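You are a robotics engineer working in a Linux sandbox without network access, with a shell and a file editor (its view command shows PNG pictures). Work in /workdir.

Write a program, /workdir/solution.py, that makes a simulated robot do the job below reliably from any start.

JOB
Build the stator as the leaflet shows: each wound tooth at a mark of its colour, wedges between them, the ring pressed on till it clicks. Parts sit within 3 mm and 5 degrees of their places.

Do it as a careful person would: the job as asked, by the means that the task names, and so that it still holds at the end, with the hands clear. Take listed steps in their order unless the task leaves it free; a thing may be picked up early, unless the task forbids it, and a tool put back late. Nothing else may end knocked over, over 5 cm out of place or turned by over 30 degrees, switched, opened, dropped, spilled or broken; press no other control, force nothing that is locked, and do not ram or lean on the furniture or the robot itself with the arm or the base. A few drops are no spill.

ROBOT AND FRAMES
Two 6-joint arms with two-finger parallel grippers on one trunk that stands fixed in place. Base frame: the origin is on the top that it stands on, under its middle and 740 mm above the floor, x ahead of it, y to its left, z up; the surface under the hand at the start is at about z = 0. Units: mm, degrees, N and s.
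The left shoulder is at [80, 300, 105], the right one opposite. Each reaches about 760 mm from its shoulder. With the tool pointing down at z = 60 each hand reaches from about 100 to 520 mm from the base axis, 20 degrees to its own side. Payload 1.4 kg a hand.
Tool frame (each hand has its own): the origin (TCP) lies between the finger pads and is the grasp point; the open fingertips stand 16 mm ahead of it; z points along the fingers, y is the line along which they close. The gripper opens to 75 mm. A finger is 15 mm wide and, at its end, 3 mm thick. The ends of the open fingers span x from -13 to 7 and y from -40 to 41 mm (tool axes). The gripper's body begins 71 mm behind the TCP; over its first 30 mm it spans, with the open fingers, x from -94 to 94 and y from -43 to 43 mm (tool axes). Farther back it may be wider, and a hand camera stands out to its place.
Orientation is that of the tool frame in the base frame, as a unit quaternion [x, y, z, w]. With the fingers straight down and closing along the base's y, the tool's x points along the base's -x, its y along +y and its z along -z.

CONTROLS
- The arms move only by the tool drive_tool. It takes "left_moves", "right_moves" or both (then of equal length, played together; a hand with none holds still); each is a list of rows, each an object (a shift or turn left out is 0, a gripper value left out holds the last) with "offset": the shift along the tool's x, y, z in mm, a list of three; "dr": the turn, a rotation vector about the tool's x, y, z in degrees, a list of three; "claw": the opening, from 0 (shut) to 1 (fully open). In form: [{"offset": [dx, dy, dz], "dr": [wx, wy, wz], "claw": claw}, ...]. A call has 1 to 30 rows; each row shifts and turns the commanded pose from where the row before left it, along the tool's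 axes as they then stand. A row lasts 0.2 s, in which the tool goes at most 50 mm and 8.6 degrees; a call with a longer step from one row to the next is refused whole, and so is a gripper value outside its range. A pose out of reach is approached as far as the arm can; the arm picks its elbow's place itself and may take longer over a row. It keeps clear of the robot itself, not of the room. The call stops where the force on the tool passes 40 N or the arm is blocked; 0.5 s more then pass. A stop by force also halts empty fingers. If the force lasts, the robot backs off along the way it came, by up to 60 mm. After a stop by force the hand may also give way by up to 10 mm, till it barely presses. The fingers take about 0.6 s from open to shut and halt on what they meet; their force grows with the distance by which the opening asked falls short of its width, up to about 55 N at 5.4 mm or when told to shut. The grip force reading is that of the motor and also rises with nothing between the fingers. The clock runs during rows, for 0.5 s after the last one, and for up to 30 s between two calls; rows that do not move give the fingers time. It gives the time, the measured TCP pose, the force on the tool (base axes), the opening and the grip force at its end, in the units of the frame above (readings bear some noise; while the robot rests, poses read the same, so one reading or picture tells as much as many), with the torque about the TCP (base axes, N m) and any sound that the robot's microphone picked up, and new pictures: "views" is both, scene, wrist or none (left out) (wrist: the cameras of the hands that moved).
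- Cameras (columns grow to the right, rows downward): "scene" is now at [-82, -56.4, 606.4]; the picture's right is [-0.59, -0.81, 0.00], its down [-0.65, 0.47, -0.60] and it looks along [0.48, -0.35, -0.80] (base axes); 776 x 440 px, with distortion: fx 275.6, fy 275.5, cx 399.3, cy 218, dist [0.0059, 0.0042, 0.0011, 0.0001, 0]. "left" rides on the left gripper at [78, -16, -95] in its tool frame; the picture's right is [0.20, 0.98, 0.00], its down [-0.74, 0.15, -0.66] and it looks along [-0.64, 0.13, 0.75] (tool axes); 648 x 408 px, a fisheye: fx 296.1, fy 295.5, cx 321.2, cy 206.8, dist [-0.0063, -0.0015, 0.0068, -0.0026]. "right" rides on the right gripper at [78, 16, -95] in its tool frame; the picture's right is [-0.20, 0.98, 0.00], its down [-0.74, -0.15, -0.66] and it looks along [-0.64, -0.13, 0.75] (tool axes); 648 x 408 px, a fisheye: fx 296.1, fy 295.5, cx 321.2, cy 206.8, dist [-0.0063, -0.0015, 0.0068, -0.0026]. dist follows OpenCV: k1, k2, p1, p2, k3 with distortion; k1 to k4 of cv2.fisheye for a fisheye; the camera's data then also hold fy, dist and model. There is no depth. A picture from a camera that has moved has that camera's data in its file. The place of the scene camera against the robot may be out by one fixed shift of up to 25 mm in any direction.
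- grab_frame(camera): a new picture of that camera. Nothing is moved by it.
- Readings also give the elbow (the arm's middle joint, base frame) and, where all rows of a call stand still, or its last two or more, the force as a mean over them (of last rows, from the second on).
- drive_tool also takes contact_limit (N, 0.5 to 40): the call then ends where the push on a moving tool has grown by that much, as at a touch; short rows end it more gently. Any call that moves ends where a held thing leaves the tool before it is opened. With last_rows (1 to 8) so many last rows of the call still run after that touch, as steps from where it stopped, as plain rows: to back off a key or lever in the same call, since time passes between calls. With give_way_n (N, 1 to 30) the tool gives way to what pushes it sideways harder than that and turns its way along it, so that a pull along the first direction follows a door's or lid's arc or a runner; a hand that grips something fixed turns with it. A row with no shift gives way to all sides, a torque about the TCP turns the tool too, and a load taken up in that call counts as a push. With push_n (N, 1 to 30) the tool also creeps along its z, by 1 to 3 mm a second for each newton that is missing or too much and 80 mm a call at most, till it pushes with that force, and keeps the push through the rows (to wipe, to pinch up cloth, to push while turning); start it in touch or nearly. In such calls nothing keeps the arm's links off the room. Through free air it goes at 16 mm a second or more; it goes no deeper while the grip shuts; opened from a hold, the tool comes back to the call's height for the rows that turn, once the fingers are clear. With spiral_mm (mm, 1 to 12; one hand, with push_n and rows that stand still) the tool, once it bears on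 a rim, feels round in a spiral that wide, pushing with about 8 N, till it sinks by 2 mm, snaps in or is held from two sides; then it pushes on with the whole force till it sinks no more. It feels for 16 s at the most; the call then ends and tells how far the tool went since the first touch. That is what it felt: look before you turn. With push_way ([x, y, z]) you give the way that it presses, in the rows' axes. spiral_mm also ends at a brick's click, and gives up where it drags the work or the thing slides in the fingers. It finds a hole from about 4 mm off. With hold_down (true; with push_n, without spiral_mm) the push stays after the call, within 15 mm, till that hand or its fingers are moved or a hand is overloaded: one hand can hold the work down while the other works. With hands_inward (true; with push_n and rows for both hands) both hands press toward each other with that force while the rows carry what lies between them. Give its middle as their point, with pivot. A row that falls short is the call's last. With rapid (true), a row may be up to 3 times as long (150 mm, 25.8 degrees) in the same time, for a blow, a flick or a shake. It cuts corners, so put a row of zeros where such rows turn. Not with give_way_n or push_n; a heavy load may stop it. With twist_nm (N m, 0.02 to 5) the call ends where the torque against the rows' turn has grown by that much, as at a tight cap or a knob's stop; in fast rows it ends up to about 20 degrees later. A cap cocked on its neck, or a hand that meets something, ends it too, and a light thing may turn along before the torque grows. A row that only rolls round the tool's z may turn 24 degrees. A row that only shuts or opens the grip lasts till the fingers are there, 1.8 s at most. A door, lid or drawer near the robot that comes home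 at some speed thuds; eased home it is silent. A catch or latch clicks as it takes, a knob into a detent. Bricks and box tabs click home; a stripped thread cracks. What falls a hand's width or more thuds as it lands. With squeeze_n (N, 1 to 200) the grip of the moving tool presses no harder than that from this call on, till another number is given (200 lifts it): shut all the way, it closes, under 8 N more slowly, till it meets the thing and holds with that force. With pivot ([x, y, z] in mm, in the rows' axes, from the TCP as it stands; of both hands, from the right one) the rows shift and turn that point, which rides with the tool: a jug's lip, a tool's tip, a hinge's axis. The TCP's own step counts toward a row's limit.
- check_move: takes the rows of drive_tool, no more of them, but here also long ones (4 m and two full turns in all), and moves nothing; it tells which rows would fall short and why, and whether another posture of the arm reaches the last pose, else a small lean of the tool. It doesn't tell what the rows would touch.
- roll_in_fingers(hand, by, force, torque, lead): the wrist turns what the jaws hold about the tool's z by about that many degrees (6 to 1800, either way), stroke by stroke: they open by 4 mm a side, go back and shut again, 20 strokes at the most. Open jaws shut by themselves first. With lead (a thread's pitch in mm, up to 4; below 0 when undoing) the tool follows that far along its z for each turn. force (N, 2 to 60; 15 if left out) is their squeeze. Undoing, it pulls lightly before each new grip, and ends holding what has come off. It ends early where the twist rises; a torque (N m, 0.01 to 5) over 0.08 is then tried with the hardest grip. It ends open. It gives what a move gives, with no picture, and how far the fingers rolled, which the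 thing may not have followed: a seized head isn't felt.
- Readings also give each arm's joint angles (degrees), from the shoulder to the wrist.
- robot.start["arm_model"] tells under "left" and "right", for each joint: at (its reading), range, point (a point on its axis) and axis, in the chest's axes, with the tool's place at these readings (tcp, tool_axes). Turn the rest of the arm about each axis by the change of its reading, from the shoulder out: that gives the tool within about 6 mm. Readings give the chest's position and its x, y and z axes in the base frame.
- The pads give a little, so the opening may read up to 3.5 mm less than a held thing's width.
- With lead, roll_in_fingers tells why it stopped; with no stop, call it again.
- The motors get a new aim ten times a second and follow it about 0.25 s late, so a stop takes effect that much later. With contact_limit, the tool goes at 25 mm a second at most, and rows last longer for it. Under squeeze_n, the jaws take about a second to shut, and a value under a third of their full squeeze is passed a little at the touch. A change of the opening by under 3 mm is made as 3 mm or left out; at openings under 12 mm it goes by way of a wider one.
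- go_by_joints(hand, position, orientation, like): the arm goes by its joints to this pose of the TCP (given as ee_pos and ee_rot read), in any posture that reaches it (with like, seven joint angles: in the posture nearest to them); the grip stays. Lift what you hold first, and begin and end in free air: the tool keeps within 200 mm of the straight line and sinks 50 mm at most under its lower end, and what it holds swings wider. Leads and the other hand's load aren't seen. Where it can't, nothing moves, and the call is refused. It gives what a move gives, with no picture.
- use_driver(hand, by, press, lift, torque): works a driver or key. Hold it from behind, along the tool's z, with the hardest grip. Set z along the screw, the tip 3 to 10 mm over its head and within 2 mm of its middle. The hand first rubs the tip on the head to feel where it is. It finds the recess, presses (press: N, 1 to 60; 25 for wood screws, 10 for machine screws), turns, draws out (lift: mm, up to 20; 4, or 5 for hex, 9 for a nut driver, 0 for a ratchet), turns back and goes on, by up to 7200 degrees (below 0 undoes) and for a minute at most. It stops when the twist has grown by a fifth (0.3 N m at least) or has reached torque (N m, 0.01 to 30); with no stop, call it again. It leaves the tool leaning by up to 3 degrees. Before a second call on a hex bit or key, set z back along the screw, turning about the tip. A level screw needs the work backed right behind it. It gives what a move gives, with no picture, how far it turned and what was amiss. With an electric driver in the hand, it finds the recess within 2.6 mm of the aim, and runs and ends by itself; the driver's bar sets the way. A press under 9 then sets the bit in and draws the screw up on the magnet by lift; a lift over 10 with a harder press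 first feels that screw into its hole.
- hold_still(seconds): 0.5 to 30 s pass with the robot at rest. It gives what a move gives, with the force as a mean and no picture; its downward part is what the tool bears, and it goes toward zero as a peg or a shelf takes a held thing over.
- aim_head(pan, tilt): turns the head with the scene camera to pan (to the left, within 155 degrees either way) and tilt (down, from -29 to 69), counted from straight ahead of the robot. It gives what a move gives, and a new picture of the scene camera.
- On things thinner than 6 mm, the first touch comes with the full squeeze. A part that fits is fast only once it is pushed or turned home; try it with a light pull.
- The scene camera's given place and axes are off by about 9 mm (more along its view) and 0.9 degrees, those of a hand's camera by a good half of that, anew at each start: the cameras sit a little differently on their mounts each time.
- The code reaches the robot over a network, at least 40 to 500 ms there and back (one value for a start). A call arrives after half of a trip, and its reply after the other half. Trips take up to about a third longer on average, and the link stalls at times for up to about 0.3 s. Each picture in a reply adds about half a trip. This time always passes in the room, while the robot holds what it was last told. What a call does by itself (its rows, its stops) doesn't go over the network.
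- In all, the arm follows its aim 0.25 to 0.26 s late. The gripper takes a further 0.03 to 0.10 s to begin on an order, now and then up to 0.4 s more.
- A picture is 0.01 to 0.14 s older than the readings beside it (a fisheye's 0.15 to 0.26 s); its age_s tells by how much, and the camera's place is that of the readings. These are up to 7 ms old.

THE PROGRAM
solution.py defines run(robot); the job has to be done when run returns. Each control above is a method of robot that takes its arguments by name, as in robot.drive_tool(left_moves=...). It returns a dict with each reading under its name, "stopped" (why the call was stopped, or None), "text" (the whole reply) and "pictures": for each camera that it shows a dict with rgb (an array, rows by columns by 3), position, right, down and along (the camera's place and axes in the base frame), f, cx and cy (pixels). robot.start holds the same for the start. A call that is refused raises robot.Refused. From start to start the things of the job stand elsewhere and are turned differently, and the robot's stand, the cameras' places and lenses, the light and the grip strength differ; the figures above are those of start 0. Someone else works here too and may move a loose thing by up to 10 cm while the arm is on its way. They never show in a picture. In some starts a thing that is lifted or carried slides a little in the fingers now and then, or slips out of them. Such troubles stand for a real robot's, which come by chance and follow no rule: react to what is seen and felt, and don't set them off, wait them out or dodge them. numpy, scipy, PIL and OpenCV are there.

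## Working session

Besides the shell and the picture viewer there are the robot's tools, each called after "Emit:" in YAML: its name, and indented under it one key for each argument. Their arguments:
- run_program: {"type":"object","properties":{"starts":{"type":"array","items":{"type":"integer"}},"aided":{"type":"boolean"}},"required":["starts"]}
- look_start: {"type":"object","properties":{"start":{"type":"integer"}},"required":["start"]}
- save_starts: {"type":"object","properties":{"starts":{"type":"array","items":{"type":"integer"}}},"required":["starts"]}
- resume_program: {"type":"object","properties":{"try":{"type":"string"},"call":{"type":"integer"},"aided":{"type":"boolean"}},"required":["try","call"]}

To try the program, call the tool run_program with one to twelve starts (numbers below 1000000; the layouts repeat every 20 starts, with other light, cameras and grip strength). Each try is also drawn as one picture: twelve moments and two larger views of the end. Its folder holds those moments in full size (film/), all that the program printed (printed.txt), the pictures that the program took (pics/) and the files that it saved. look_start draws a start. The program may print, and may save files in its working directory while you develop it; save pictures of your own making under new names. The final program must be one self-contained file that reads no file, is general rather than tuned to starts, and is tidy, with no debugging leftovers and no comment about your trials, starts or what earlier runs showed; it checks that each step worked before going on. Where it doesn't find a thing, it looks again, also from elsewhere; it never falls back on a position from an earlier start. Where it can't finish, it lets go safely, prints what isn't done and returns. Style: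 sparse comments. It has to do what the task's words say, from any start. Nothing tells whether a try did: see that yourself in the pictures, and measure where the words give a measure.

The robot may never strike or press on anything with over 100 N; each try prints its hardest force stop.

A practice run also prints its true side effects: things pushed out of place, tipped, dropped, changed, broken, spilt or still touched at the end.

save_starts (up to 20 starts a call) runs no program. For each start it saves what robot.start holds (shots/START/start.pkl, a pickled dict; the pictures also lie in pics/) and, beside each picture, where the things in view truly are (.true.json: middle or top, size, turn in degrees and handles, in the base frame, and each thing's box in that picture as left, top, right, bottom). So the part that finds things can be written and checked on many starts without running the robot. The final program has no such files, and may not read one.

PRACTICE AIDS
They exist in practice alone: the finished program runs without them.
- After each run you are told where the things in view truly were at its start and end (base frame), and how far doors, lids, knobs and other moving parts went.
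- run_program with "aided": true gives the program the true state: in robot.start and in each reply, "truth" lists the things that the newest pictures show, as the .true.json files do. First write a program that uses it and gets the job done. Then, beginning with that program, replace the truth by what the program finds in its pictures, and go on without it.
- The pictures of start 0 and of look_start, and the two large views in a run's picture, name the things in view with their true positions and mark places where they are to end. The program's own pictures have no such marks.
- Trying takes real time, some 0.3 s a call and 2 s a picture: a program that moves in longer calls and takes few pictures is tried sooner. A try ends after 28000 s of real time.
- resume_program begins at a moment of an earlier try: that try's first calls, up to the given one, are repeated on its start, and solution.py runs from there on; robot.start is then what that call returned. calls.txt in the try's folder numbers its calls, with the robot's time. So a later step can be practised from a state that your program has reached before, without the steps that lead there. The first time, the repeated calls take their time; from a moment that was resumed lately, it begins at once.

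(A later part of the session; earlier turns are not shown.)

```bash
cd /workdir; sed -n 1,460p src/g_job.py
```

```text
# ---------------------------------------------------------------- the job

PATIENCE = 16  # tries without progress
SLIPS = [shift(x, 0, z + 10) @ turn('y', angle) @ shift(z=-10)  # how a part may have moved between the pads
         for x, z, angle in itertools.product((0, -5, 5), (0, -5, 5, 11), (0, -7, 7, -14, 14, -23, 23, -34, 34))]
ASTRAY = [shift(x, 0, z + 10) @ turn('y', angle) @ shift(z=-10)  # how a part may stand off its place
          for x, z, angle in itertools.product((0, -8, 8), range(0, 57, 7), (0, -8, 8, -18, 18, -30))]


def empty(seats):
    return [seat for seat in seats if not seat.filled]


class Job:
    def __init__(self, robot):
        self.robot, self.arms = robot, [Arm(robot, 'left'), Arm(robot, 'right')]
        self.frame, self.prepared = None, False
        self.mat = self.free = None
        self.rack = self.heading = self.leaflet = None
        self.votes = 0  # the evidence that the thick edges in the rack point along its heading
        self.loose, self.pockets = [], list(POCKETS)
        self.setbacks, self.mishaps = [], []
        self.reviewed, self.faults = False, []  # whether the stator is as it was last gone over, and what was amiss
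        self.presses = itertools.count()
        self.steps = [[Seat(kind, slot) for slot in SLOTS[first::3]] for first, kind in enumerate(TEETH)]
        self.steps.append([Seat(WEDGES, turn('z', 20 + 40 * k) @ shift(57.2, 0, 8)) for k in range(9)])
        self.steps.append([Seat(RINGS, shift(z=55.5))])

    # ------------------------------------------------------------ what is where

    @property
    def housing(self):
        return self.frame.housing()

    @property
    def clicked(self):
        return self.steps[-1][0].filled and any('snap' in arm.heard for arm in self.arms)

    def stator(self, housing=None, skip=None):
        housing = self.housing if housing is None else housing
        return [(seat.kind.shape, housing @ seat.pose) for step in self.steps for seat in step
                if seat.filled and seat is not skip]

    def fixed(self):
        return [(HOUSING, self.housing)] + self.stator()

    def bodies(self, skip=None):
        aids = [(shape, M) for shape, M in ((RACK, self.rack), (LEAFLET, self.leaflet)) if M is not None]
        return self.fixed() + aids + [(part.kind.shape, part.pose) for part in self.loose if part is not skip]

    def place_rack(self, M):
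        if M is not None:
            self.loose += [Part(WEDGES, None, pocket) for pocket in self.pockets]
            self.move_rack(M if self.heading is None or M[:3, 0] @ self.heading > 0 else M @ turn('z', 180))

    def move_rack(self, M):
        self.rack, self.heading = M, M[:3, 0]
        for part in self.loose:
            if part.pocket is not None:
                part.pose = M @ part.pocket @ turn('z', 180 * (self.votes < 0))

    def forget(self):
        """Forgets where the loose parts are, but for those in the rack."""
        self.loose = [part for part in self.loose if part.pocket is not None]

    def add(self, part):
        self.loose = [other for other in self.loose if other.pocket is not None or not part.overlaps(other)] + [part]

    def strike(self, part):
        self.loose.remove(part)
        self.pockets = [pocket for pocket in self.pockets if pocket is not part.pocket]

    def scene(self):
        picture = self.robot.grab_frame(camera='scene')['pictures']['scene']
        return View(picture, camera_pose(picture))

    def prepare(self):
        for arm in self.arms:
            learnt = arm.learn_mount()
            arm.park()
            if not (learnt or arm.learn_mount()):
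                raise Trouble(f'the {arm.hand} hand does not see its fingers')
        for pan in (0, 40, -40, None):
            fit = find_housing(self.scene())
            if fit.score > 0.3:
                break
            if pan is None:
                raise Trouble('the housing is not in sight')
            self.robot.aim_head(pan=pan, tilt=55)
        self.frame = Frame(self.arms, fit.pose)
        for arm in sorted(self.arms, key=lambda arm: np.linalg.norm(arm.base - fit.pose[:3, 3])):
            self.acquaint(self.use(arm))
        self.prepared = True

    def viewpoint(self, arm, point, roll=0, distance=130):
        """A pose from which the hand's camera sees a point."""
        point = np.array(point, float)
        for back in range(distance, 500, 30):
            M = shift(*point) @ turn('z', bearing(point - arm.base) + roll) @ DOWN @ shift(z=-back)
            M = arm.leaning(M, 60, point)
            if M is not None and M[2, 3] > CLEAR + 35 and not crowding(arm, M):
                return M
        raise Trouble('a place is out of sight')

    def acquaint(self, arm):
        """Learns an arm's joint offsets from how it sees the housing."""
        seen = 0
        for roll in (-70, 0, 70):
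            arm.travel(self.viewpoint(arm, apply(self.housing, (0, 0, 40)), roll, 150), 75)
            view = arm.look()
            fit = find_housing(view, self.stator())
            if fit.score > 0.4:
                self.frame.learn(arm, view, fit)
                seen += 1
        if not seen:
            raise Trouble(f'the {arm.hand} hand does not see the housing')

    def use(self, arm):
        for other in self.arms:
            if other is not arm:
                other.park()
        return arm

    def nearest(self, point):
        return min(self.arms, key=lambda arm: np.linalg.norm(arm.base - point))

    def parts(self, kind):
        return [part for part in self.loose if part.kind is kind]

    def failures(self, part):
        """The picks that came to nothing at a part's place; None stands for a try that did not get that far."""
        return [pick for spot, pick in self.setbacks if np.linalg.norm(part.middle - spot) < 25]

    def missing(self):
        """The kinds of which fewer parts are known than are needed."""
        return [step[0].kind for step in self.steps if len(empty(step)) > len(self.parts(step[0].kind))]

    def notice(self, view, kinds, region):
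        """Takes over the loose parts that a picture shows in a region of the ground."""
        region, others = region & self.mat & ~disc(self.housing[:2, 3], 95), self.fixed()
        if WEDGES in kinds and self.rack is None and self.pockets:
            self.place_rack(find_rack(view, self.pockets, region, others))
        if self.rack is not None:
            others += [(RACK, self.rack)] + [(WEDGE, part.pose) for part in self.loose if part.pocket is not None]
        sought = [kind for kind in kinds if kind is not WEDGES or WEDGES in self.missing()]
        for part in find_loose(view, sought, region, others):
            self.add(part)

    def survey(self, kind):
        """Finds the loose parts anew, at least one of the given kind."""
        for arm in self.arms:
            arm.park()
        view = self.scene()
        fit = find_housing(view, self.stator())
        if fit.score > 0.25:
            view.camera = shift(*self.housing[:3, 3] - fit.pose[:3, 3]) @ view.camera
        self.mat, self.free = find_mat(view), view.overhead(GROUND, 0, view.maps[MAT]) > 0.3
        self.leaflet = self.arms[0].leaflet = self.arms[1].leaflet = find_leaflet(view, self.mat)
        self.forget()
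        self.notice(view, self.missing(), self.mat)
        note('survey', self, view)
        self.search(kind)

    def search(self, kind):
        """Looks with the hands' cameras, first where things went wrong and then all over the mat."""
        def wanted():
            return all(len(self.failures(part)) > 2 for part in self.parts(kind))

        def scan(arm):
            view = arm.look()
            self.notice(view, self.missing(), disc(view.camera[:2, 3], 450))
            note('search', self, view)

        rack = [self.rack[:3, 3]] if kind is WEDGES and self.rack is not None else []
        for roll, spot in itertools.product((-60, 60), rack + self.mishaps[:-4:-1]):
            with contextlib.suppress(Trouble):
                if wanted():
                    arm = self.use(self.nearest(spot))
                    arm.travel(self.viewpoint(arm, spot, roll, 160), 75)
                    scan(arm)
        hint = np.mean([part.middle for part in self.loose if part.kind in TEETH] + [self.housing[:3, 3]], 0)
        lookouts = [(arm.base + apply(turn('z', yaw + roll / 4.5), (300, 0, 0)), arm, np.r_[yaw, LOOKOUT, roll])
                    for arm in self.arms for yaw in (-55, -18, 18, 55) for roll in (-90, 90)]
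        for spot, arm, q in sorted(lookouts, key=lambda each: np.linalg.norm(each[0] - hint)):
            if wanted() and self.mat[disc(spot, 120)].any():
                self.use(arm).withdraw(q)
                scan(arm)

    def inspect(self, arm, part):
        """Brings the poses of a part and of its neighbours up to date from the hand's camera."""
        view, spot = arm.look(), part.middle
        if part.pocket is not None:
            return self.inspect_rack(view, part)
        worth, M = locate(view, part.kind, spot, 35, self.bodies(part))
        note('inspect', view, part, worth, M)
        self.loose.remove(part)
        self.notice(view, {part.kind, *[step[0].kind for step in self.steps[:3] if empty(step)]}, disc(spot, 140))
        if worth < max(part.kind.least, 0.25 if M is None or abs(M[2, 2]) > 0.9 else 0.15):
            others = [other for other in self.parts(part.kind) if other.pocket is None]
            found = min(others, key=lambda other: np.linalg.norm(other.middle - spot), default=None)
            if found is None or np.linalg.norm(found.middle - spot) > 140:
                raise Trouble(f'the {part.kind.name} is not where it was')
            M = found.pose
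        self.update(view, part, M)

    def update(self, view, part, M):
        """Gives a part a new pose, with a tooth's cap at the end that the pictures speak for."""
        agreement, part.pose = M[:3, 2] @ part.pose[:3, 2], M
        self.add(part)
        if part.kind.capped:
            evidence = cap_evidence(view, part.kind, M, self.bodies(part)) + part.trust * agreement
            note('cap', view, part, M, evidence, self)
            part.pose, part.trust = M @ part.kind.twins[int(evidence < 0)], min(abs(evidence), 100)

    def see_end(self, arm, part):
        """Looks at a tooth from beyond one of its ends, where the cap or the bare winding shows."""
        axis, found = part.pose[:3, 2], []
        for side, roll in itertools.product((120, -120), range(-90, 91, 45)):
            with contextlib.suppress(Trouble):
                M = self.viewpoint(arm, part.middle + side * axis * (1, 1, 0), roll, 110)
                camera = M @ arm.mount
                found.append((np.abs([axis, camera[:3, 2]] @ unit(part.middle - camera[:3, 3])).sum(), M))
        if found:
            arm.travel(max(found, key=lambda each: each[0])[1], 75)
            view, guesses = arm.look(), [part.pose @ twin for twin in part.kind.twins]
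            self.update(view, part, match(view, part.kind.shape, guesses, 20, self.bodies(part))[0][1])

    def inspect_rack(self, view, part):
        shapes, others = [rack_shape(self.pockets, yaw) for yaw in (0, 180)], self.fixed()
        guess = match(view, shapes[0], [self.rack @ turn('z', yaw) for yaw in (0, -6, 6)], 40, others)[0][1]
        fits = [Fit([(view, shape)], guess, (10, 10, 4, 1, 1, 5), others) for shape in shapes]
        if max(fit.score for fit in fits) < 0.35:
            self.rack, self.loose = None, []
            raise Trouble('the rack is not where it was')
        self.votes += fits[0].score - fits[1].score
        self.move_rack(fits[int(self.votes < 0)].pose)
        fit = Fit([(view, WEDGE)], part.pose, (2, 2, 1, 1, 1, 3), self.bodies(part), (5, 3, 2))
        note('rack', view, part, fit, fits, shapes[int(self.votes < 0)], self)
        if fit.score < 0.4:
            self.strike(part)
            raise Trouble('a wedge is not in its pocket')
        part.pose = fit.pose

    # ------------------------------------------------------------ choosing

    def direct(self, part, seats):
        """For each seat, the cost of bringing the part there, or else onto its foot, with one plain pick."""
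        costs = np.full(len(seats), 40.0)
        for pick, (k, seat) in itertools.product(picks(self.arms, part, self.bodies(part), True), enumerate(seats)):
            if pick.cost < costs[k] and part.kind.standable(pick.hold):
                onward = placing(pick.arm, part.kind, pick.hold, self.housing @ seat.pose)[0] if pick.final else RELAY
                costs[k] = min(costs[k], pick.cost + pick.arm.parked + onward)
        return costs

    def choose(self, seats):
        """The next part and its seat, such that the other parts find seats too."""
        parts = self.parts(seats[0].kind)
        if not parts:
            raise Trouble(f'no {seats[0].kind.name} in sight')
        costs = np.array([self.direct(part, seats) + 25 * len(self.failures(part)) for part in parts])
        i, j = min(zip(*linear_sum_assignment(costs)), key=lambda pair: costs[pair])
        return parts[i], seats[j]

    def spots(self, part):
        """Free places on the mat to put a part down, those between the arms first."""
        gap = cv2.distanceTransform(np.uint8(cv2.medianBlur(np.uint8(self.free), 5)), cv2.DIST_L2, 5) * CELL
        circles = [(post, 130) for post in POSTS]
        for shape, M in self.bodies(part):
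            circles += ([(apply(M, (40, y, 0)), 130) for y in range(-200, 201, 100)] if shape is LEAFLET
                        else [(apply(M, shape.middle), 0.8 * shape.radius)])
        for middle, radius in circles:
            gap = np.minimum(gap, np.linalg.norm(GROUND - middle[:2], axis=2) - radius)
        reach = np.array([np.linalg.norm(GROUND - arm.base[:2], axis=2) for arm in self.arms])
        merit = np.minimum(gap, 90) - np.maximum(reach.max(0) - 420, 0) / 10 + 100
        merit *= (gap > 0.8 * part.kind.shape.radius + 10) & (reach.min(0) < 430) & (GROUND[..., 0] > 100)
        return list(itertools.islice(peaks(merit, 1, 60), 14))

    def stands(self, part, arm, hold):
        """Poses on the mat in which the arm can leave a part, upright if the hold allows, each with its cost."""
        kind, obstacles, posts = part.kind, self.bodies(part), [POLE, arm.base[:2] * (1, -1)]
        lying = [rest @ twin for rest, twin in itertools.product(kind.rests, kind.twins) if abs(rest[2, 2]) < 0.9]
        rests, flattest = (kind.equals[:2], -0.4) if kind.standable(hold) else (lying, -0.7)
        for spot, rest, yaw in itertools.product(self.spots(part), rests, range(0, 360, 30)):
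            there = shift(*spot) @ turn('z', yaw) @ rest
            tool = there @ inv(hold)
            q = arm.solve(tool) if tool[2, 2] < flattest else None
            if q is None or crowding(arm, tool) or distance_matrix(bulk(arm.hand, q)[5:, :2], posts).min() < 130:
                continue
            points = apply(tool, hand_points(55))
            if points[:, 2].min() > -1 and room(points, obstacles) > 8 and arm_clear(arm, q, obstacles):
                yield strain(q), there

    def stopovers(self, part, arm, hold, seats):
        """The stands, ranked by how well the part can be taken from there for one of the seats."""
        found = []
        for cost, there in itertools.islice(self.stands(part, arm, hold), 60):
            found.append((cost + (self.direct(Part(part.kind, there), seats).min() if seats else 0), there))
            if sum(each[0] < 5 for each in found) > 3:
                break
        return sorted(found, key=lambda each: each[0])

    def plan(self, part, seat, seats, last):
        """A pick, like the last one if that will do, and the seat it leads to; None if it leads to the table."""
        rounds = [(self.arms, margin) for margin in (14, 7, 0)]
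        for arms, margin in rounds if last is None else [([last.arm], 14), *rounds]:
            found = self.cheapest(part, seat, seats, last, arms, margin)
            if found:
                return found
        raise Trouble(f'no way to bring a {part.kind.name} to its place')

    def cheapest(self, part, seat, seats, last, arms, margin):
        relay, failed = RELAY * (2 if part.kind is WEDGES else 1), self.failures(part)
        queue = [(pick.cost + 12 * sum(pick.like(other, 25) for other in failed)
                  + (pick.arm.parked if last is None else 15 * (not pick.like(last)) + 10 * (pick.arm is not last.arm)),
                  k, pick, None, None) for k, pick in enumerate(picks(arms, part, self.bodies(part)))]
        heapq.heapify(queue)
        while queue:
            total, k, pick, cost, goal = heapq.heappop(queue)
            if cost is None:
                costs = [placing(pick.arm, part.kind, pick.hold, self.housing @ each.pose)[0] + 8 * (each is not seat)
                         if pick.final else np.inf for each in seats]
                detour = relay * (1 if part.kind.standable(pick.hold) else 2 + abs(pick.hold[2, 2]))
                heapq.heappush(queue, (total + min(*costs, detour), k, pick, min(costs), seats[np.argmin(costs)]))
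            elif self.feasible(part, pick, min(4, margin) if pick.like(last) else margin):
                stands = self.stopovers(part, pick.arm, pick.hold, seats) if cost > relay else []
                if stands and stands[0][0] + relay < cost:
                    return pick, None
                if cost < np.inf:
                    return pick, goal
        return None

    def feasible(self, part, pick, margin):
        """Whether the arm reaches all the way and keeps a margin from the robot's own body."""
        arm = pick.arm
        away = np.r_[min((pick.tool[:2, 3] - spot for spot in POSTS), key=np.linalg.norm), 0]
        cramped = np.linalg.norm(away) < 150 and part.pocket is None
        try:
            ready = self.ready(pick)
            pick.way_out = way_out(pick, part, unit(away) * cramped, self.bodies(part))
            path = arm.line(ready, pick.tool) + pick.way_out
            arm.route(ready)
        except Trouble:
            return False
        if not all(arm_clear(arm, q, self.bodies(part)) for q in path):
            return False
        if distance_matrix([ready[:2, 3], pick.tool[:2, 3]], POSTS).min() > 250:
            return True
        self.use(arm)
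        nearer = [inverse(arm.hand, shift(*-unit(away) * margin) @ arm.pose_at(q)) for q in path]
        return arm.possible(arm.route(ready) + path + list(np.clip(nearer, LOWEST, HIGHEST - 2)))

    # ------------------------------------------------------------ handling

    @staticmethod
    def ready(pick):
        back = (CLEAR - 5 - apply(pick.tool, (0, 0, 16))[2]) / -pick.tool[2, 2]
        return pick.arm.pose_at(pick.arm.joints(pick.tool @ shift(z=-back), apply(pick.tool, (0, 0, 16 - back))))

    def approach(self, part, pick):
        """Sets the open fingers round a part."""
        arm, tool, (ground, top) = pick.arm, pick.tool, part.heights
        over = tool @ shift(z=tool[2, 3] - top - 24)
        over = arm.pose_at(arm.joints(over, apply(over, TIP)))
        arm.slide(over, opening=pick.opening)
        low = top - part.middle[2] < 28
        if low:  # it was last seen from far above
            view, shape, others = arm.look(), part.kind.shape, self.bodies(part)
            share, guess = match(view, shape, [part.pose], 15, others)[0]
            fit = Fit([(view, shape)], guess, resting(part.kind, guess), others, (12, 8, 5, 3, 2))
            note('closer', view, part, fit, share)
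            if share < 0.1 and fit.score < 0.3:
                raise Trouble(f'the {part.kind.name} is no longer there')
            if fit.score > 0.4:
                miss = shift(*(apply(fit.pose @ inv(part.pose) @ tool, TIP) - apply(tool, TIP))[:2])
                over, tool = miss @ over, miss @ tool
        arm.settle(over, TIP, 2.0, 5)
        if part.flat:  # its thin edge would slide under a fingertip that is off the ground
            arm.touch_down(tool, ground, 8)
            return
        if part.kind is RINGS:  # held too deep, a fingertip would rest on the housing
            tool = shift(z=arm.touch_down(tool, 0, 15)) @ tool
        arm.slide(tool, 8 if low else 15)
        if not arm.settle(tool, (0, 0, 10), 2.0, 2.5) and arm.pose[2, 3] > tool[2, 3] + 4:
            raise Trouble(f'a finger has landed on the {part.kind.name}')

    def take(self, part, seat, seats):
        pick = None
        for looks in range(6):
            pick, goal = self.plan(part, seat, seats, pick)
            arm, ready = pick.arm, self.ready(pick)
            note('plan', part, pick, goal, self)
            if looks and np.linalg.norm(arm.pose[:3, 3] - ready[:3, 3]) < 8 + 4 * looks and twist(arm.pose, ready) < 12:
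                break
            self.use(arm).travel(ready, pick.opening)
            self.inspect(arm, part)
            if part.kind.capped and part.trust < 60 and not looks:
                self.see_end(arm, part)
        else:
            raise Trouble(f'the {part.kind.name} cannot be made out')
        self.setbacks[-1] = part.middle, pick
        self.approach(part, pick)
        arm.grip(0)
        note('grip', arm, pick)
        if abs(arm.width - pick.width) > 5:
            arm.grip(pick.opening)
            raise Trouble(f'the {part.kind.name} was not gripped')
        self.strike(part)
        arm.held, arm.hold, arm.span = part, pick.hold, arm.width
        arm.move(pick.way_out)
        arm.rise()
        return arm, goal

    def measure(self, arm, view):
        """Finds out how the part lies in the fingers."""
        kind, others = arm.held.kind, self.fixed()
        fit = Fit([(view, kind.shape)], arm.pose @ arm.hold, (3, 3, 4, 3, 3, 3), others)
        for hold in [arm.hold] + [arm.hold @ turn('z', 180)] * (kind is not RINGS):  # it may be back to front
            if fit.score < kind.crisp:
                fit = likeliest(view, kind.shape, fit, [arm.pose @ slip @ hold for slip in SLIPS], others, 1.15)
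        note('held', view, arm, fit, self)
        if fit.score > 0.3:
            arm.hold = inv(arm.pose) @ fit.pose
        return fit.score > 0.3

    def fit_housing(self, view, *others):
        shape, others = HOUSING, [*self.stator(), *others]
        if self.steps[-1][0].filled:  # the ring hides the marks on the rim
            shape, others = WOUND, [(each, M) for each, M in others if each in (WEDGE, RING)]
        return Fit([(view, shape)], self.housing, (5, 5, 5, 0.7, 0.7, 0.7), others)

    def sight(self, arm):
        """Measures the held part and the housing in one picture; returns the housing's pose as the arm sees it."""
        view = arm.look()
        if not self.measure(arm, view):
            raise Trouble(f'the {arm.held.kind.name} cannot be made out in the fingers')
        fit = self.fit_housing(view, (arm.held.kind.shape, arm.pose @ arm.hold))
        note('sight', view, arm, fit, self)
        return fit.pose if fit.score > 0.4 else self.housing

    def insert(self, arm, seat):
        arm.hold = placing(arm, seat.kind, arm.hold, self.housing @ seat.pose)[1]
        entry = Entry(self, arm, seat, self.housing)
        for each in self.arms:
            each.heard = ''
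        arm.travel(entry.aim(entry.top))
        for entry.aside in (0, 0, 0, 1.2, -1.2, -2.4, 2.4):
            entry.sight()
            if {WEDGES: entry.wedge, RINGS: entry.ring}.get(seat.kind, entry.tooth)():
                break
            entry.slide(entry.top, entry.nose()[0], 15)
        else:
            raise Trouble(f'the {seat.kind.name} does not go in')
        self.release(arm, 6 if seat.kind is RINGS else 9)
        seat.filled, self.reviewed = True, False
        if seat.kind is WEDGES:
            self.centre(arm, seat)
        elif seat.kind is not RINGS:
            self.confirm(arm, seat)
```

```bash
cd /workdir; sed -n 460,880p src/g_job.py
```

```text
            self.confirm(arm, seat)

    def release(self, arm, wider):
        arm.held = None
        if arm.bears():
            arm.move([arm.q])
        arm.grip(arm.width + wider)
        arm.slide(arm.pose @ shift(z=-25), pivot=TIP)
        arm.rise()

    # ------------------------------------------------------------ checking

    def glance(self, arm):
        """A picture whose camera is placed against the housing, and the housing's pose as the arm sees it."""
        view = arm.look()
        fit = self.fit_housing(view)
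        if fit.score > 0.5:
            self.frame.learn(arm, view, fit)
        housing = fit.pose if fit.score > 0.4 else self.housing
        view.camera = inv(housing) @ view.camera
        note('glance', view, fit)
        return view, housing

    def overlook(self, arm, seat):
        """A glance at a seat from close by and from the side."""
        crown = apply(self.housing @ seat.pose, seat.kind.crown)
        broadside = (bearing(crown - self.housing[:3, 3]) - bearing(crown - arm.base)) % 180 - 90
        self.use(arm).travel(self.viewpoint(arm, crown, broadside, 50), 60)
        return self.glance(arm)

    def handy(self, seat):
        return self.nearest((self.housing @ seat.pose)[:3, 3])

    def examine(self, seat, views):
        """The pose of a part against its seat, or None, and whether that is sure. The first view shows it best."""
        shape, others = seat.kind.shape, [(HOUSING, np.eye(4))] + self.stator(np.eye(4), seat)
        if len(views) > 1:
            spread, reaches, bias = (4, 1.5, 4, 2, 5, 3), (8, 5, 3, 2), 1.4
        elif seat.kind is WEDGES:  # one picture cannot tell its height or lean from its play
            spread, reaches, bias = (4, 1.5, 0.3, 0.3, 0.3, 3), (5, 3, 2), 1.4
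        else:
            spread, reaches, bias = (1.5, 1.5, 5, 1.5, 1.5, 3), (5, 3, 2), 1.15
        seated = Fit([(view, shape) for view in views], seat.pose, spread, others, reaches)
        fit = likeliest(views[0], shape, seated, [seat.pose @ error for error in ASTRAY], others, bias)
        note('confirm', views, [seated, fit], fit, seat, self)
        if fit.score < 0.36:
            return None, False
        error, sharp = inv(seat.pose) @ fit.pose, fit is seated and np.linalg.inv(fit.information)[0, 0] < 0.3
        return error, sharp or seat.kind is not WEDGES or error[2, 3] > 8

    def confirm(self, arm, seat):
        """Sees that a part has gone home, and pushes it down if it has not."""
        for _ in range(4):
            view, housing = self.glance(arm)
            error, sure = self.examine(seat, [view])
            if not sure:
                view, housing = self.overlook(arm, seat)
                error, _ = self.examine(seat, [view])
            if error is None:
                seat.filled = False
                raise Trouble(f'the {seat.kind.name} is not in its place')
            if moved(error, seat.kind.crown)[2] < 2.5:
                return housing, error
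            self.push_down(arm, housing, seat, error)
        raise Trouble(f'the {seat.kind.name} does not go home')

    def centre(self, arm, seat):
        """Sees that a wedge, which has play, stands in the middle of its slot."""
        for window in np.linspace(1.4, 2.6, 8):
            housing, error = self.confirm(arm, seat)
            if abs(moved(error, WEDGES.crown)[0]) < window:
                return
            if arm is self.handy(seat):
                Entry(self, arm, seat, housing).recentre(error)
            else:
                arm = self.handy(seat)
                self.overlook(arm, seat)

    def review(self):
        """Goes over the stator from all sides, since each wedge that moves shifts the teeth that hold its neighbours."""
        for rounds_left, window in zip(range(6, -1, -1), np.linspace(1.9, 2.7, 7)):
            if self.reviewed:
                return
            wedges = sorted(self.steps[3], key=lambda each: self.handy(each).parked)
            views = {seat: self.overlook(self.handy(seat), seat)[0] for seat in wedges}
            errors = {seat: self.examine(seat, [views[k] for k in sorted(views, key=lambda k: apart(k.pose, seat.pose))])[0]
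                      for seat in itertools.chain(*self.steps[:4])}
            self.faults = [seat for seat, error in errors.items() if error is None or seat.amiss(error, window)]
            note('review', [(bearing(seat.pose[:, 0]), errors[seat]) for seat in self.faults], self)
            self.reviewed = not (self.faults and rounds_left)
            for seat in [] if self.reviewed else self.faults:
                self.mend(self.handy(seat), seat, errors[seat])

    def mend(self, arm, seat, error):
        _, housing = self.overlook(arm, seat)
        if error is None:
            self.confirm(arm, seat)
        elif seat.kind is not WEDGES or moved(error, WEDGES.crown)[2] > 1.3:
            self.push_down(arm, housing, seat, error)
        else:
            Entry(self, arm, seat, housing).recentre(error)

    def push_down(self, arm, housing, seat, error):
        M, height = housing @ seat.pose @ error, moved(error, seat.kind.crown)[2]
        spot = shift(*apply(M, seat.kind.crown)) @ turn('z', bearing(M[:, 0]))
        ways = fingering(arm, [spot @ turn('z', yaw) for yaw in range(0, 360, 45)])
        if not ways:
            raise Trouble('a part is out of reach')
        tool = ways[0][1]
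        arm.grip(0)
        arm.slide(shift(z=max(0, spot[2, 3] + 12 - arm.lowest(arm.pose)[2])) @ arm.pose, pivot=TIP)
        arm.slide(shift(z=20) @ tool, pivot=TIP)
        arm.slide(shift(z=5) @ tool, 10, TIP)
        arm.settle(shift(z=5) @ tool, TIP, 1.5)
        home = arm.joints(shift(z=-height) @ tool)
        for force in (0, 10, 0):
            press([arm], [home], force)
            note('pushed', height, (apply(tool, TIP) - apply(arm.pose, TIP)), arm.reply[arm.hand + '_ft_force'])
        arm.rise()
        arm.grip(50)

    def find_ring(self, arm):
        """The housing's pose as the arm sees it, and the ring's pose on it."""
        view, seat = arm.look(), self.steps[-1][0]
        housing = self.fit_housing(view)
        place = housing.pose if housing.score > 0.4 else self.housing
        others = [(HOUSING, place)] + self.stator(place, seat)
        ring = Fit([(view, RING)], place @ seat.pose, (4, 4, 3, 2, 2, 0.1), others)
        note('ring', view, housing, ring, seat, self)
        return place, ring.pose if ring.score > 0.3 else None

    def press_ring(self):
        """Presses with both hands at opposite points, since one alone only tips the ring."""
        self.review()
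        for arm in self.arms:
            arm.park()
        ring, postures = self.housing @ self.steps[-1][0].pose, []
        choices = stances(self.arms, ring, self.stator(skip=self.steps[-1][0]))
        if not choices:
            raise Trouble('the ring is out of reach')
        for arm, tool in zip(self.arms, choices[next(self.presses) % len(choices)]):
            arm.travel(arm.pose_at(arm.joints(shift(z=32) @ tool, apply(tool, TIP) + (0, 0, 32))), 40)
            place, seen = self.find_ring(arm)
            seen = place @ self.steps[-1][0].pose if seen is None else seen
            tool = shift(*apply(seen @ inv(ring) @ tool, TIP) - apply(tool, TIP)) @ tool
            arm.grip(0)
            arm.slide(shift(z=6) @ tool, 10, TIP)
            arm.settle(shift(z=5) @ tool, TIP, 1.5)
            postures.append(arm.joints(tool))
            note('stance', arm.hand, tilt(arm.pose @ DOWN), arm.q, apply(inv(seen) @ arm.pose, TIP))
        for force in (1, 4, 8, 12, 16, 20):
            reply = press(self.arms, postures, force)
            note('press', force, *[np.r_[apply(arm.pose, TIP) - apply(arm.pose_at(q), TIP), reply[arm.hand + '_ft_force']] for arm, q in zip(self.arms, postures)], reply.get('heard'))
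            if self.clicked or reply['stopped']:
                break
        if not reply['stopped']:
            press(self.arms, postures, 0)
        for arm in self.arms:
            arm.rise()
        for arm in self.arms[::-1]:
            arm.park()

    def put_down(self, arm, seats=()):
        """Leaves the held part on the mat, best where it can be taken for one of the seats."""
        part = arm.held
        for _, there in self.stopovers(part, arm, arm.hold, seats):
            tool = there @ inv(arm.hold)
            above = arm.leaning(shift(z=40) @ tool)
            if above is not None and arm.possible(arm.route(above) + [arm.joints(tool)]):
                break
        else:
            raise Trouble(f'there is no room to put the {part.kind.name} down')
        note('stand', there[:2, 3], tilt(there), tilt(tool @ DOWN))
        arm.travel(above)
        self.measure(arm, arm.look())
        tool = there @ inv(arm.hold)
        arm.slide(shift(z=max(-6, 2 - apply(tool, PALM)[:, 2].min())) @ tool, 6)
        part.pose, part.pocket = there, None
        self.loose.append(part)
        self.release(arm, 16)

    def let_go(self, arm):
        """Leaves what a hand holds on the mat."""
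        try:
            arm.rise()
            self.put_down(arm)
        except Trouble:
            note('trouble', 'cannot put down', self)
            for spot in self.spots(arm.held) if arm.held else ():
                middle = apply(arm.pose @ arm.hold, arm.held.kind.shape.middle)
                tool = shift(*spot - middle[:2], 5 - arm.lowest(arm.pose)[2]) @ arm.pose
                if arm.solve(tool) is not None and arm.move(arm.route(tool)):
                    break
        finally:
            if arm.held:
                self.release(arm, 16)

    def shove(self, part):
        """Pushes a part that cannot be gripped into the open, with the shut fingers."""
        arm, start, _ = self.sweep(part, self.arms)
        self.use(arm).travel(arm.pose_at(arm.climb(start)[-1]), 60)
        self.inspect(arm, part)
        arm, start, end = self.sweep(part, [arm])
        arm.travel(arm.pose_at(arm.climb(start)[-1]), 0)
        arm.slide(shift(z=30) @ start, 15, TIP)
        arm.settle(shift(z=30) @ start, TIP, 2)
        arm.slide(start, 8, TIP)
        note('shove', start[:3, 3], end[:3, 3], apply(arm.pose, TIP) - apply(start, TIP), arm.reply[arm.hand + '_ft_force'])
        arm.slide(end, 8, TIP)
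        note('shove', apply(arm.pose, TIP) - apply(end, TIP), arm.reply[arm.hand + '_ft_force'])
        arm.slide(shift(*(start - end)[:3, 3] / 5) @ end, 8, TIP)
        arm.rise()
        self.forget()

    def sweep(self, part, arms):
        """An arm, and the poses between which its fingertips push a part clear."""
        obstacles, corners, found = self.bodies(part) + FEET, apply(part.pose, part.kind.shape.corners), []
        least = min(0, room(corners, obstacles))  # the part itself shows how far the obstacles are misplaced
        for heading, arm in itertools.product(range(0, 360, 30), arms):
            frame = shift(*part.middle[:2], min(part.heights[0] + 14, part.middle[2])) @ turn('z', heading)
            way = frame[:3, 0] * 70
            spot = (part.middle + way)[:2]
            merit = (sum(room(corners + way * share, obstacles, 40) for share in (0.2, 0.5, 0.8)) + min(spot[0], 120)
                     + min(distance_matrix([spot], POSTS).min(), 200) - max(np.linalg.norm(spot - arm.base[:2]), 400)) / 3
            behind = frame @ shift(apply(inv(frame), corners)[:, 0].min() - 14)
            frames = [behind @ turn('x', side) @ turn('y', lean) @ turn('z', yaw)
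                      for side in (0, 22, -22, 40, -40) for lean in (0, -20) for yaw in (90, -90)]
            for cost, tool in fingering(arm, frames):
                points = apply(tool, hand_points(0))
                gap = min(room(points + way * share, obstacles) for share in (0, 0.5, 1))
                if gap > least + 3 and room(points, [(part.kind.shape, part.pose)]) > 3:
                    found.append((cost / 2 + crowding(arm, tool) - min(gap, 8) - merit, arm, tool, shift(*way) @ tool))
        for _, arm, start, end in sorted(found, key=lambda each: each[0]):
            path = [arm.solve(start), arm.solve(end)]
            if (all(q is not None and arm_clear(arm, q, self.bodies(part)) for q in path)
                    and self.use(arm).possible(arm.route(start) + path + arm.climb(end))):
                return arm, start, end
        raise Trouble(f'the {part.kind.name} is out of reach')

    def advance(self):
        """Moves one part on: into its seat, or to where it can be taken better."""
        seats = next(filter(None, map(empty, self.steps)))
        if seats[0].kind is RINGS:
            self.review()
        if not self.parts(seats[0].kind):
            self.survey(seats[0].kind)
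        part, seat = self.choose(seats)
        hemmed = len(self.failures(part)) % 3 == 2 and part.pocket is None and part.kind is not RINGS
        self.setbacks.append((part.middle, None))
        if hemmed:
            return self.shove(part)
        arm, seat = self.take(part, seat, seats)
        self.setbacks.pop()
        return self.put_down(arm, seats) if seat is None else self.insert(arm, seat)

    def persist(self, action, progress, goal):
        """Repeats an action until the progress reaches the goal, starting afresh after any trouble."""
        best, idle, reason = progress(), 0, 'there is no progress'
        while progress() < goal:
            if idle == PATIENCE:
                raise Trouble(reason)
            try:
                action()
            except Trouble as trouble:
                note('trouble', trouble, self)
                reason = str(trouble)
                self.mishaps += [arm.pose[:3, 3] * (1, 1, 0) for arm in self.arms if not arm.parked]
                for arm in self.arms:
                    if arm.held:
                        with contextlib.suppress(Trouble):
                            self.let_go(arm)
                self.forget()
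            best, idle = max(best, progress()), 0 if progress() > best else idle + 1

    def build(self):
        self.persist(self.prepare, lambda: self.prepared, True)
        seats = list(itertools.chain(*self.steps))
        self.persist(self.advance, lambda: sum(seat.filled for seat in seats), len(seats))
        self.persist(self.press_ring, lambda: self.clicked, True)
        self.reviewed = False
        self.persist(self.review, lambda: self.reviewed, True)
        if self.faults:
            raise Trouble('a part does not stay in its place')

    def undone(self):
        wanting = [f'{len(empty(step))} x {step[0].kind.name} to set' for step in self.steps if empty(step)]
        wanting += [f'a {seat.kind.name} to seat better' for seat in self.faults if seat.filled]
        return ', '.join(wanting + ['the ring to press home'] * (not self.clicked)) or 'the last check'


class Entry:
    """Brings a held part into its seat. Heights are those of the part's nose."""

    def __init__(self, job, arm, seat, housing):
        self.job, self.arm, self.seat, self.kind, self.housing = job, arm, seat, seat.kind, housing
        self.top, self.bottom = arm.clear - 4 + self.kind.nose[2], apply(seat.pose, self.kind.nose)[2]
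        self.aside = 0  # how far to the side it aims

    def sight(self):
        before, self.housing = self.arm.hold, self.job.sight(self.arm)
        if placing(self.arm, self.kind, self.arm.hold, self.housing @ self.seat.pose)[0] == np.inf:
            raise Trouble(f'the {self.kind.name} lies wrongly in the fingers')
        if twist(before, self.arm.hold) > 60:
            self.arm.travel(self.aim(self.top))
            self.housing = self.job.sight(self.arm)

    def aim(self, height, outward=0.0):
        goal = self.housing @ self.seat.pose @ shift(outward, self.aside, height - self.bottom)
        return self.arm.pose_at(self.arm.joints(goal @ inv(self.arm.hold), apply(goal, self.kind.nose)))

    def slide(self, height, outward, speed):
        self.arm.slide(self.aim(height, outward), speed, apply(self.arm.hold, self.kind.nose))

    def settle(self, height, outward, within, up=3.0):
        return self.arm.settle(self.aim(height, outward), apply(self.arm.hold, self.kind.nose), within, up)

    def nose(self):
        """How far the nose is out from its place, how far aside, and how deep in the mouth."""
        x, y, z = apply(inv(self.housing @ self.seat.pose) @ self.arm.pose @ self.arm.hold, self.kind.nose) - self.kind.nose
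        note('down', self)
        return x, y, self.kind.mouth - self.bottom - z

    def depth(self):
        return self.nose()[2]

    def deepest(self):
        """How low the nose can go before the fingers meet the stator."""
        fingers = apply(inv(self.arm.hold), finger_points(self.arm.span))[:, 2].min()
        return max(self.kind.mouth + 2 + self.kind.nose[2] - fingers, self.bottom)

    def engaged(self):
        """Whether the dovetail is so deep in its slot that the tooth may be let go."""
        outward, aside, depth = self.nose()
        return depth > 9 and abs(outward) < 5 and abs(aside) < 9

    def feel(self):
        self.arm.drive(still(3), push_n=8, spiral_mm=4, push_way=(-self.arm.pose[2, :3]).tolist())
        self.arm.lag = np.zeros(6)

    def tooth(self):
        self.settle(100, -1.5, 1.5, 5)
        self.slide(RIM + 8, 0.5, 15)
        if not self.settle(RIM + 7, 0.5, 1.5):
            return False
        self.sight()
        self.settle(RIM + 7, 0, 0.8, 4)
        self.slide(self.deepest(), 0, 6)
        if not self.engaged() and self.depth() > 0:
            self.feel()
        return self.engaged()

    def wedge(self):
        """The thin edge is lowered outside the teeth and slid in between them, which parts them."""
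        outside = 22
        self.slide(84, outside, 15)
        self.settle(83, outside, 1.5)
        self.sight()
        self.settle(83, outside, 1.2, 4)
        self.slide(66.5, outside, 8)
        if not self.settle(66.5, outside, 3, 1.5):
            return False
        for height, speed in ((66.5, 6), (54, 6), (36, 10), (0, 10)):
            self.slide(max(height, self.deepest()), 0, speed)
            outward, aside, depth = self.nose()
            if self.arm.bears() or np.hypot(outward, aside) > 7:
                return depth > 30
        return depth > 15

    def recentre(self, error):
        """Takes a standing wedge by its top and moves it to the middle of its slot."""
        arm, home, outward = self.arm, self.housing @ self.seat.pose, moved(error, WEDGES.crown)[0]
        frame, arm.span, _, _ = WEDGES.grips[0]
        arm.hold = min((inv(frame @ turn('z', flip) @ DOWN @ PAD) for flip in (0, 180)),
                       key=lambda hold: abs(inverse(arm.hand, home @ inv(hold))[5]))
        low = self.deepest()
        arm.travel(self.aim(low + 18, outward), arm.span + 12)
        self.settle(low + 14, outward, 1.5)
        self.slide(low, outward, 6)
        self.settle(low - 0.5, outward, 2, 1.2)
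        miss = apply(inv(home) @ arm.pose, TIP) - apply(inv(home) @ self.aim(low, outward), TIP)
        note('regrip', miss)
        if (np.abs(miss) > (5, 4, 3)).any():
            return arm.rise()
        arm.grip(0, 15)
        if abs(arm.width - arm.span) < 4:
            arm.grip(0)
            x, _, z = (inv(home) @ arm.pose @ arm.hold)[:3, 3] + (-0.8 * outward, 0, self.bottom)
            if tilt(error) > 2.5:  # its foot is caught between the teeth
                self.slide(z + 45, x, 8)
                note('lifted', self)
            self.slide(z + 3, x, 6)
            self.settle(z + 2, x, 0.7, 1.5)
        note('regrip', arm.width, self.depth())
        self.job.release(arm, max(9, arm.span + 7 - arm.width))

    def ring(self):
        self.slide(90, 0, 15)
        self.settle(88, 0, 1.0)
        self.sight()
        self.slide(71, 0, 10)
        self.sight()
        if not self.settle(69, 0, 0.8):
            return False
        self.slide(56, 0, 6)
        if self.depth() < 2:
            self.feel()
        return self.depth() > 2


def run(robot):
    job = Job(robot)
    try:
        job.build()
    except Trouble as trouble:
        print(f'Not done: {job.undone()}; {trouble}.')
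    note('end', job)
    for arm in job.arms:
        try:
            arm.park()
        except Trouble as trouble:
            print(f'Not done: {trouble}.')
```

```bash
cd /workdir; cat src/a_geom.py src/f_plan.py; cat dev/build.py dev/t_wall.py
```

```text
"""Builds the stator: nine wound teeth, nine wedges between them, and the ring on top.

Units are mm, degrees and N. Poses are 4x4 matrices.
"""
import contextlib
import heapq
import itertools

import cv2
import numpy as np
from scipy.optimize import linear_sum_assignment
from scipy.spatial import ConvexHull, distance_matrix
from scipy.spatial.transform import Rotation


class Trouble(Exception):
    """A step did not work."""


# ---------------------------------------------------------------- poses

def shift(x=0.0, y=0.0, z=0.0):
    M = np.eye(4)
    M[:3, 3] = x, y, z
    return M


def turn(axis, angle):
    i, j = {'x': (1, 2), 'y': (2, 0), 'z': (0, 1)}[axis]
    M = np.eye(4)
    M[i, i] = M[j, j] = np.cos(np.radians(angle))
    M[j, i] = np.sin(np.radians(angle))
    M[i, j] = -M[j, i]
    return M


def inv(M):
    N = np.eye(4)
    N[:3, :3] = M[:3, :3].T
    N[:3, 3] = -M[:3, 3] @ M[:3, :3]
    return N


def to_vector(M):
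    return np.r_[M[:3, 3], Rotation.from_matrix(M[:3, :3]).as_rotvec(degrees=True)]


def from_vector(v):
    M = shift(*v[:3])
    M[:3, :3] = Rotation.from_rotvec(v[3:], degrees=True).as_matrix()
    return M


def apply(M, points):
    return np.asarray(points) @ M[:3, :3].T + M[:3, 3]


def moved(M, point):
    return apply(M, point) - point


def unit(v):
    return v / (np.linalg.norm(v, axis=-1, keepdims=True) + 1e-12)


def bearing(v):
    return np.degrees(np.arctan2(v[1], v[0]))


def tilt(M):
    return np.degrees(np.arccos(np.clip(M[2, 2], -1, 1)))


def apart(A, B):
    return np.linalg.norm(A[:2, 3] - B[:2, 3])


def twist(A, B):
    return np.degrees(np.arccos(np.clip((np.sum(A[:3, :3] * B[:3, :3]) - 1) / 2, -1, 1)))


# ---------------------------------------------------------------- kinematics
# Joints: yaw, shoulder, elbow, pitch, side, roll.

DOWN = turn('y', 180)
BASE = {'left': np.array([60.0, 300, 105]), 'right': np.array([60.0, -300, 105])}
LOWEST = np.array([-145, -85, 32, -85, -85, -116.0])
HIGHEST = np.array([145, 115, 170, 86.8, 85, 116.0])
WRIST_TO_TOOL = shift(-44.05, 0, -166.3) @ DOWN


def links(hand, q):
    """The poses of forearm, wrist and tool."""
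    forearm = shift(*BASE[hand]) @ turn('z', q[0]) @ shift(20) @ turn('y', q[1]) @ shift(z=264) @ turn('y', q[2] - 90)
    wrist = forearm @ shift(245, 0, 60) @ turn('y', q[3] - 90) @ shift(z=-74)
    return forearm, wrist, wrist @ turn('x', q[4]) @ turn('z', q[5]) @ WRIST_TO_TOOL


def forward(hand, q):
    return links(hand, q)[-1]


def bulk(hand, q):
    """The middles of balls, 50 mm in radius, that cover the arm from the elbow on."""
    middles = ([(0, 0, 0), (50, 0, 50), (115, 0, 60), (180, 0, 60), (245, 0, 60)], [(0, 0, 0), (45, 0, 0), (90, 0, 0)],
               [(-44, 0, -130), (-60, 0, -86), (0, 0, -86), (70, 0, -100)])
    return np.vstack([apply(M, points) for M, points in zip(links(hand, q), middles)])


def inverse(hand, M):
    W = M @ inv(WRIST_TO_TOOL)
    c = W[:3, 3] - BASE[hand]
    yaw = bearing(c)
    N = turn('z', -yaw) @ W
    pitch = np.arctan2(N[0, 2], N[2, 2])
    r, z = np.hypot(c[0], c[1]) + 74 * np.sin(pitch) - 20, c[2] + 74 * np.cos(pitch)
    upper, fore = 264, np.hypot(245, 60)
    span = np.clip(np.hypot(r, z), 20, upper + fore - 0.01)
    shoulder = 90 - bearing((r, z)) - np.degrees(np.arccos((upper ** 2 + span ** 2 - fore ** 2) / (2 * upper * span)))
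    elbow = 180 + bearing((245, 60)) - np.degrees(np.arccos((upper ** 2 + fore ** 2 - span ** 2) / (2 * upper * fore)))
    return np.array([yaw, shoulder, elbow, np.degrees(pitch) + 180 - shoulder - elbow,
                     -np.degrees(np.arcsin(np.clip(N[1, 2], -1, 1))), bearing((N[1, 1], N[1, 0]))])


# ---------------------------------------------------------------- planning

PAD = shift(3, 0, -10)  # from the middle of the pads to the TCP
POLE = np.array([-10.0, 0])
POSTS = np.array([POLE, BASE['left'][:2], BASE['right'][:2]])
FEET = [(Shape([(arc(radius, range(0, 360, 30), (0, height)), NONE)]), shift(*spot))
        for spot, radius, height in zip([POLE, *POSTS], (62, 42, 44, 44), (50, 110, 60, 60))]
RELAY = 16  # the cost of putting a part down on the way


class Seat:
    """A place in the housing's frame."""

    def __init__(self, kind, pose):
        self.kind, self.pose, self.filled = kind, pose, False

    def amiss(self, error, window):
        """Whether a part that stands so against it is too far off. A tooth can only be too high."""
        miss = moved(error, self.kind.shape.middle)
        return max(np.linalg.norm(miss), 0.6 * tilt(error)) > window if self.kind is WEDGES else miss[2] > window


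class Pick:
    """One way to take a part; hold is the part's pose in the tool frame once the fingers have squared it."""

    def __init__(self, kind, cost, arm, tool, hold, opening, width, final):
        self.cost, self.arm, self.tool, self.hold = cost, arm, tool, hold
        self.opening, self.width, self.final = opening, width, final
        self.middle, self.way_out = apply(hold, kind.shape.middle), []

    def like(self, other, within=12):
        return (other is not None and self.arm is other.arm and twist(self.tool, other.tool) < within
                and np.linalg.norm(self.middle - other.middle) < 2 * within)


def arm_clear(arm, q, obstacles):
    balls = bulk(arm.hand, q + arm.offsets)[:9]
    lowest = balls[:, 2].min()
    return lowest > 50 and room(balls, [each for each in obstacles if lowest < CLEAR + 35 or each[0] is LEAFLET], 50) > 45


def crowding(arm, M):
    """How far the gripper reaches into the space round the arm's base or the camera's pole."""
    base, pole = distance_matrix([arm.base[:2], POLE], apply(M, hand_points(50))[:, :2]).min(1)
    return max(0, 62 - base, 25 - pole)


def strain(q):
    return max(0, abs(q[5]) - 104) / 2 + max(0, abs(q[5]) - 112) * 2 + max(0, 50 - q[2]) / 5


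def end_on(part, tool):
    """By how many degrees the hand's camera looks too nearly along the part to measure it well."""
    return max(0, 32 - np.degrees(np.arccos(min(1, abs(part.pose[:3, 2] @ tool[:3, :3] @ (0.63, 0, -0.77))))))


def picks(arms, part, obstacles, plain=False):
    """Ways to take a part, cheapest first."""
    upright, lies = part.kind.upright(part.pose), abs(part.pose[2, 2]) < 0.9
    swings = {0: 0, 10: 2, 20: 4, 30: 6, 42: 8} if upright else {50: 0, 56: 3, 62: 8, 90: 0}
    swings, skews = ({min(swings): 0}, (0, 5, -5)) if plain else (swings, (0, 5, -5, 10, -10, 15, -15))
    reach = part.kind.shape.radius + 170
    near = [(shape, M) for shape, M in obstacles + FEET if apart(M, part.pose) < shape.radius + reach]
    found, floor, pose = [], part.heights[0], part.pose
    if part.flat:  # both fingertips have to reach the ground
        pose, skews = pose @ turn('z', np.degrees(np.arctan(-pose[2, 0] / pose[2, 1]))), (0,)
    grips = [grip for grip in part.kind.grips if grip[-1] or not (plain and upright)]
    for twin, (frame, width, cost, final), flip, swing in itertools.product(
            part.kind.twins, grips, (0, 180), sorted({*swings, *(-swing for swing in swings)})):
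        pads = pose @ twin @ frame @ turn('z', flip) @ turn('y', swing) @ DOWN
        if pads[2, 2] > (-0.7 if lies else -0.5):
            continue
        points = hand_points(width + 15)
        pads = shift(z=max(0, floor + 1.5 - apply(pads @ PAD, points[:50])[:, 2].min())) @ pads
        for arm in arms:
            for skew in skews:
                tool = pads @ turn('x', skew) @ PAD
                q = arm.solve(tool)
                if q is None or crowding(arm, tool) > 30 or apply(tool, PALM)[:, 2].min() < floor + 8:
                    continue
                gap = min(room(apply(tool @ shift(z=-back), points), near) for back in (0, 20, 40))
                if gap > -5 and arm_clear(arm, q, obstacles):
                    total = (cost + swings[abs(swing)] + abs(skew) / 3 + skew ** 2 / 25 + strain(q)
                             + max(0, 5 - gap) ** 2 / 3 + crowding(arm, tool) + end_on(part, pads) * 12 / width)
                    found.append(Pick(part.kind, total, arm, tool, inv(pads @ PAD) @ pose, width + 15 + abs(skew) / 3,
                                      width, final and abs(swing) < part.kind.swing))
                    roomy = np.linalg.norm(tool[:2, 3] - arm.base[:2]) > 160 and not crowding(arm, tool @ shift(z=-30))
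                    if gap > 5 and roomy:
                        break
    return sorted(found, key=lambda pick: pick.cost)


def way_out(pick, part, away, obstacles):
    """Joint readings that lift a gripped part clear, aslant along away if there is room."""
    arm, load = pick.arm, apply(pick.hold, part.kind.shape.corners)
    points, low = np.vstack([load, hand_points(pick.width)]), apply(inv(pick.tool), arm.lowest(pick.tool, load))
    for slope, side in itertools.product((1.2, 0.6), (0, 35, -35)) if away.any() else ():
        step = apply(turn('z', side), slope * away) + (0, 0, 1)
        poses = [shift(*step * height + (0, 0, 10)) @ pick.tool for height in (0, 12, 24, 36, 48, 60)]
        path = [arm.joints(M, apply(M, low)) for M in poses]
        if min(room(apply(arm.pose_at(q), points), obstacles) for q in path[1:]) > 7:
            return path + arm.climb(arm.pose_at(path[-1]), load)
    return arm.climb(pick.tool, load)


def placing(arm, kind, hold, place):
    """The cheapest way to bring a held part into a place in the housing: its cost and the hold to go by."""
    best = np.inf, hold
    for twin in kind.equals:
        goal = shift(z=kind.mouth - apply(place, kind.nose)[2]) @ place
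        tool = goal @ inv(hold @ twin)
        leant = arm.leaning(tool, 14, apply(goal, kind.nose)) if tool[2, 2] < -0.5 else None
        if leant is not None:
            lean = tilt(leant @ inv(tool))
            cost = lean / 2 + max(0, lean - 4) ** 2 / 1.5 + strain(arm.solve(leant)) + crowding(arm, leant)
            if cost < best[0]:
                best = cost, hold @ twin
    return best


def fingering(arm, frames):
    """Ways to press the shut fingertips on the origin of one of the frames, as cost and pose, cheapest first."""
    found = []
    for frame in frames:
        M = arm.leaning(shift(z=20) @ frame @ DOWN @ shift(*-TIP), 40, frame[:3, 3] + (0, 0, 20))
        q = None if M is None else arm.solve(shift(z=-20) @ M)
        if q is not None and arm.allows(q + arm.bend(q, 20)):
            found.append((tilt(M @ DOWN) ** 2 / 80 + strain(q) + np.abs(arm.bend(q, 5)[3:]).sum(), arm.pose_at(q)))
    return sorted(found, key=lambda each: each[0])


def stances(arms, ring, obstacles):
    """Ways for both hands to press on opposite points of the ring with the arms well apart, best first."""
    found, fingers = [], finger_points(0)
    for angle in range(30, 151, 15):
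        ways = []
        for arm, side in zip(arms, (angle, angle + 180)):
            frames = [shift(*ring[:3, 3]) @ turn('z', side) @ shift(81.5, 0, 15) @ turn('y', lean) @ turn('z', yaw)
                      for lean in (0, 10, 20) for yaw in (60, 90, 120, -60, -90, -120)]
            ways.append([(cost + (8 - room(apply(M, fingers), obstacles, 8)) ** 2 / 3, M, bulk(arm.hand, arm.solve(M)))
                         for cost, M in fingering(arm, frames)])
        pairs = [(a[0] + b[0] + max(0, 160 - distance_matrix(a[2], b[2]).min()) ** 2 / 60, a[1], b[1])
                 for a, b in itertools.product(*ways)]
        found += sorted(pairs, key=lambda each: each[0])[:1]
    return [poses for _, *poses in sorted(found, key=lambda each: each[0])]
import sys,glob
parts=[open(f).read() for f in sorted(glob.glob('/workdir/src/[a-z]_*.py'))]
src=''.join(parts)
open('/workdir/dev/sol.py','w').write(src)
for e in sys.argv[1:]: src+='\n\n'+open(f'/workdir/dev/{e}.py').read()
open('/workdir/solution.py','w').write(src)
compile(src,'solution.py','exec')
from t_c import *
F={}
for f in sorted(glob.glob('/workdir/runs/0[56]*_start*/v00[01]_survey.pkl')):
    n=int(re.search(r'start(\d+)',f)[1])
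    if '061_' not in f: F.setdefault(n%20,[]).append(f)
if __name__=='__main__':
  print({k:len(v) for k,v in sorted(F.items())})
  L=[]
  for k in range(20):
    if k not in F: continue
    d,v=load(F[k][-1]);im=np.ascontiguousarray(np.uint8(v.rgb)[:,:,::-1]);mat=find_mat(v);M=find_leaflet(v,mat)
    cs=cv2.findContours(np.uint8(mat),cv2.RETR_EXTERNAL,cv2.CHAIN_APPROX_NONE)[0][0][:,0];P=GROUND[cs[:,1],cs[:,0]]
    for u in v.pixels(np.c_[P,np.zeros(len(P))])[::3]: cv2.circle(im,tuple(np.int32(u)),1,(0,0,255),-1)
    if M is not None:
        for x in(0,150,300):
            for u in v.pixels(apply(M,np.c_[np.full(60,x),np.linspace(-700,700,60),np.zeros(60)])): cv2.circle(im,tuple(np.int32(np.clip(u,-9999,9999))),2,(255,0,0),-1)
        G=apply(inv(M),np.c_[GROUND[v.overhead(GROUND,0,v.maps[MAT])>.5],np.zeros((v.overhead(GROUND,0,v.maps[MAT])>.5).sum())])
        print(k,to_vector(M)[[0,1,5]].round(),'mat beyond leaflet',np.percentile(G[:,0],99.8).round())
    cv2.putText(im,str(k),(8,40),0,1.4,(0,255,255),3);L.append(cv2.resize(im,(388,220),interpolation=cv2.INTER_AREA))
  L+=[L[0]*0]*(-len(L)%4);cv2.imwrite('/tmp/a.png',np.vstack([np.hstack(L[i:i+4]) for i in range(0,len(L),4)]))
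```

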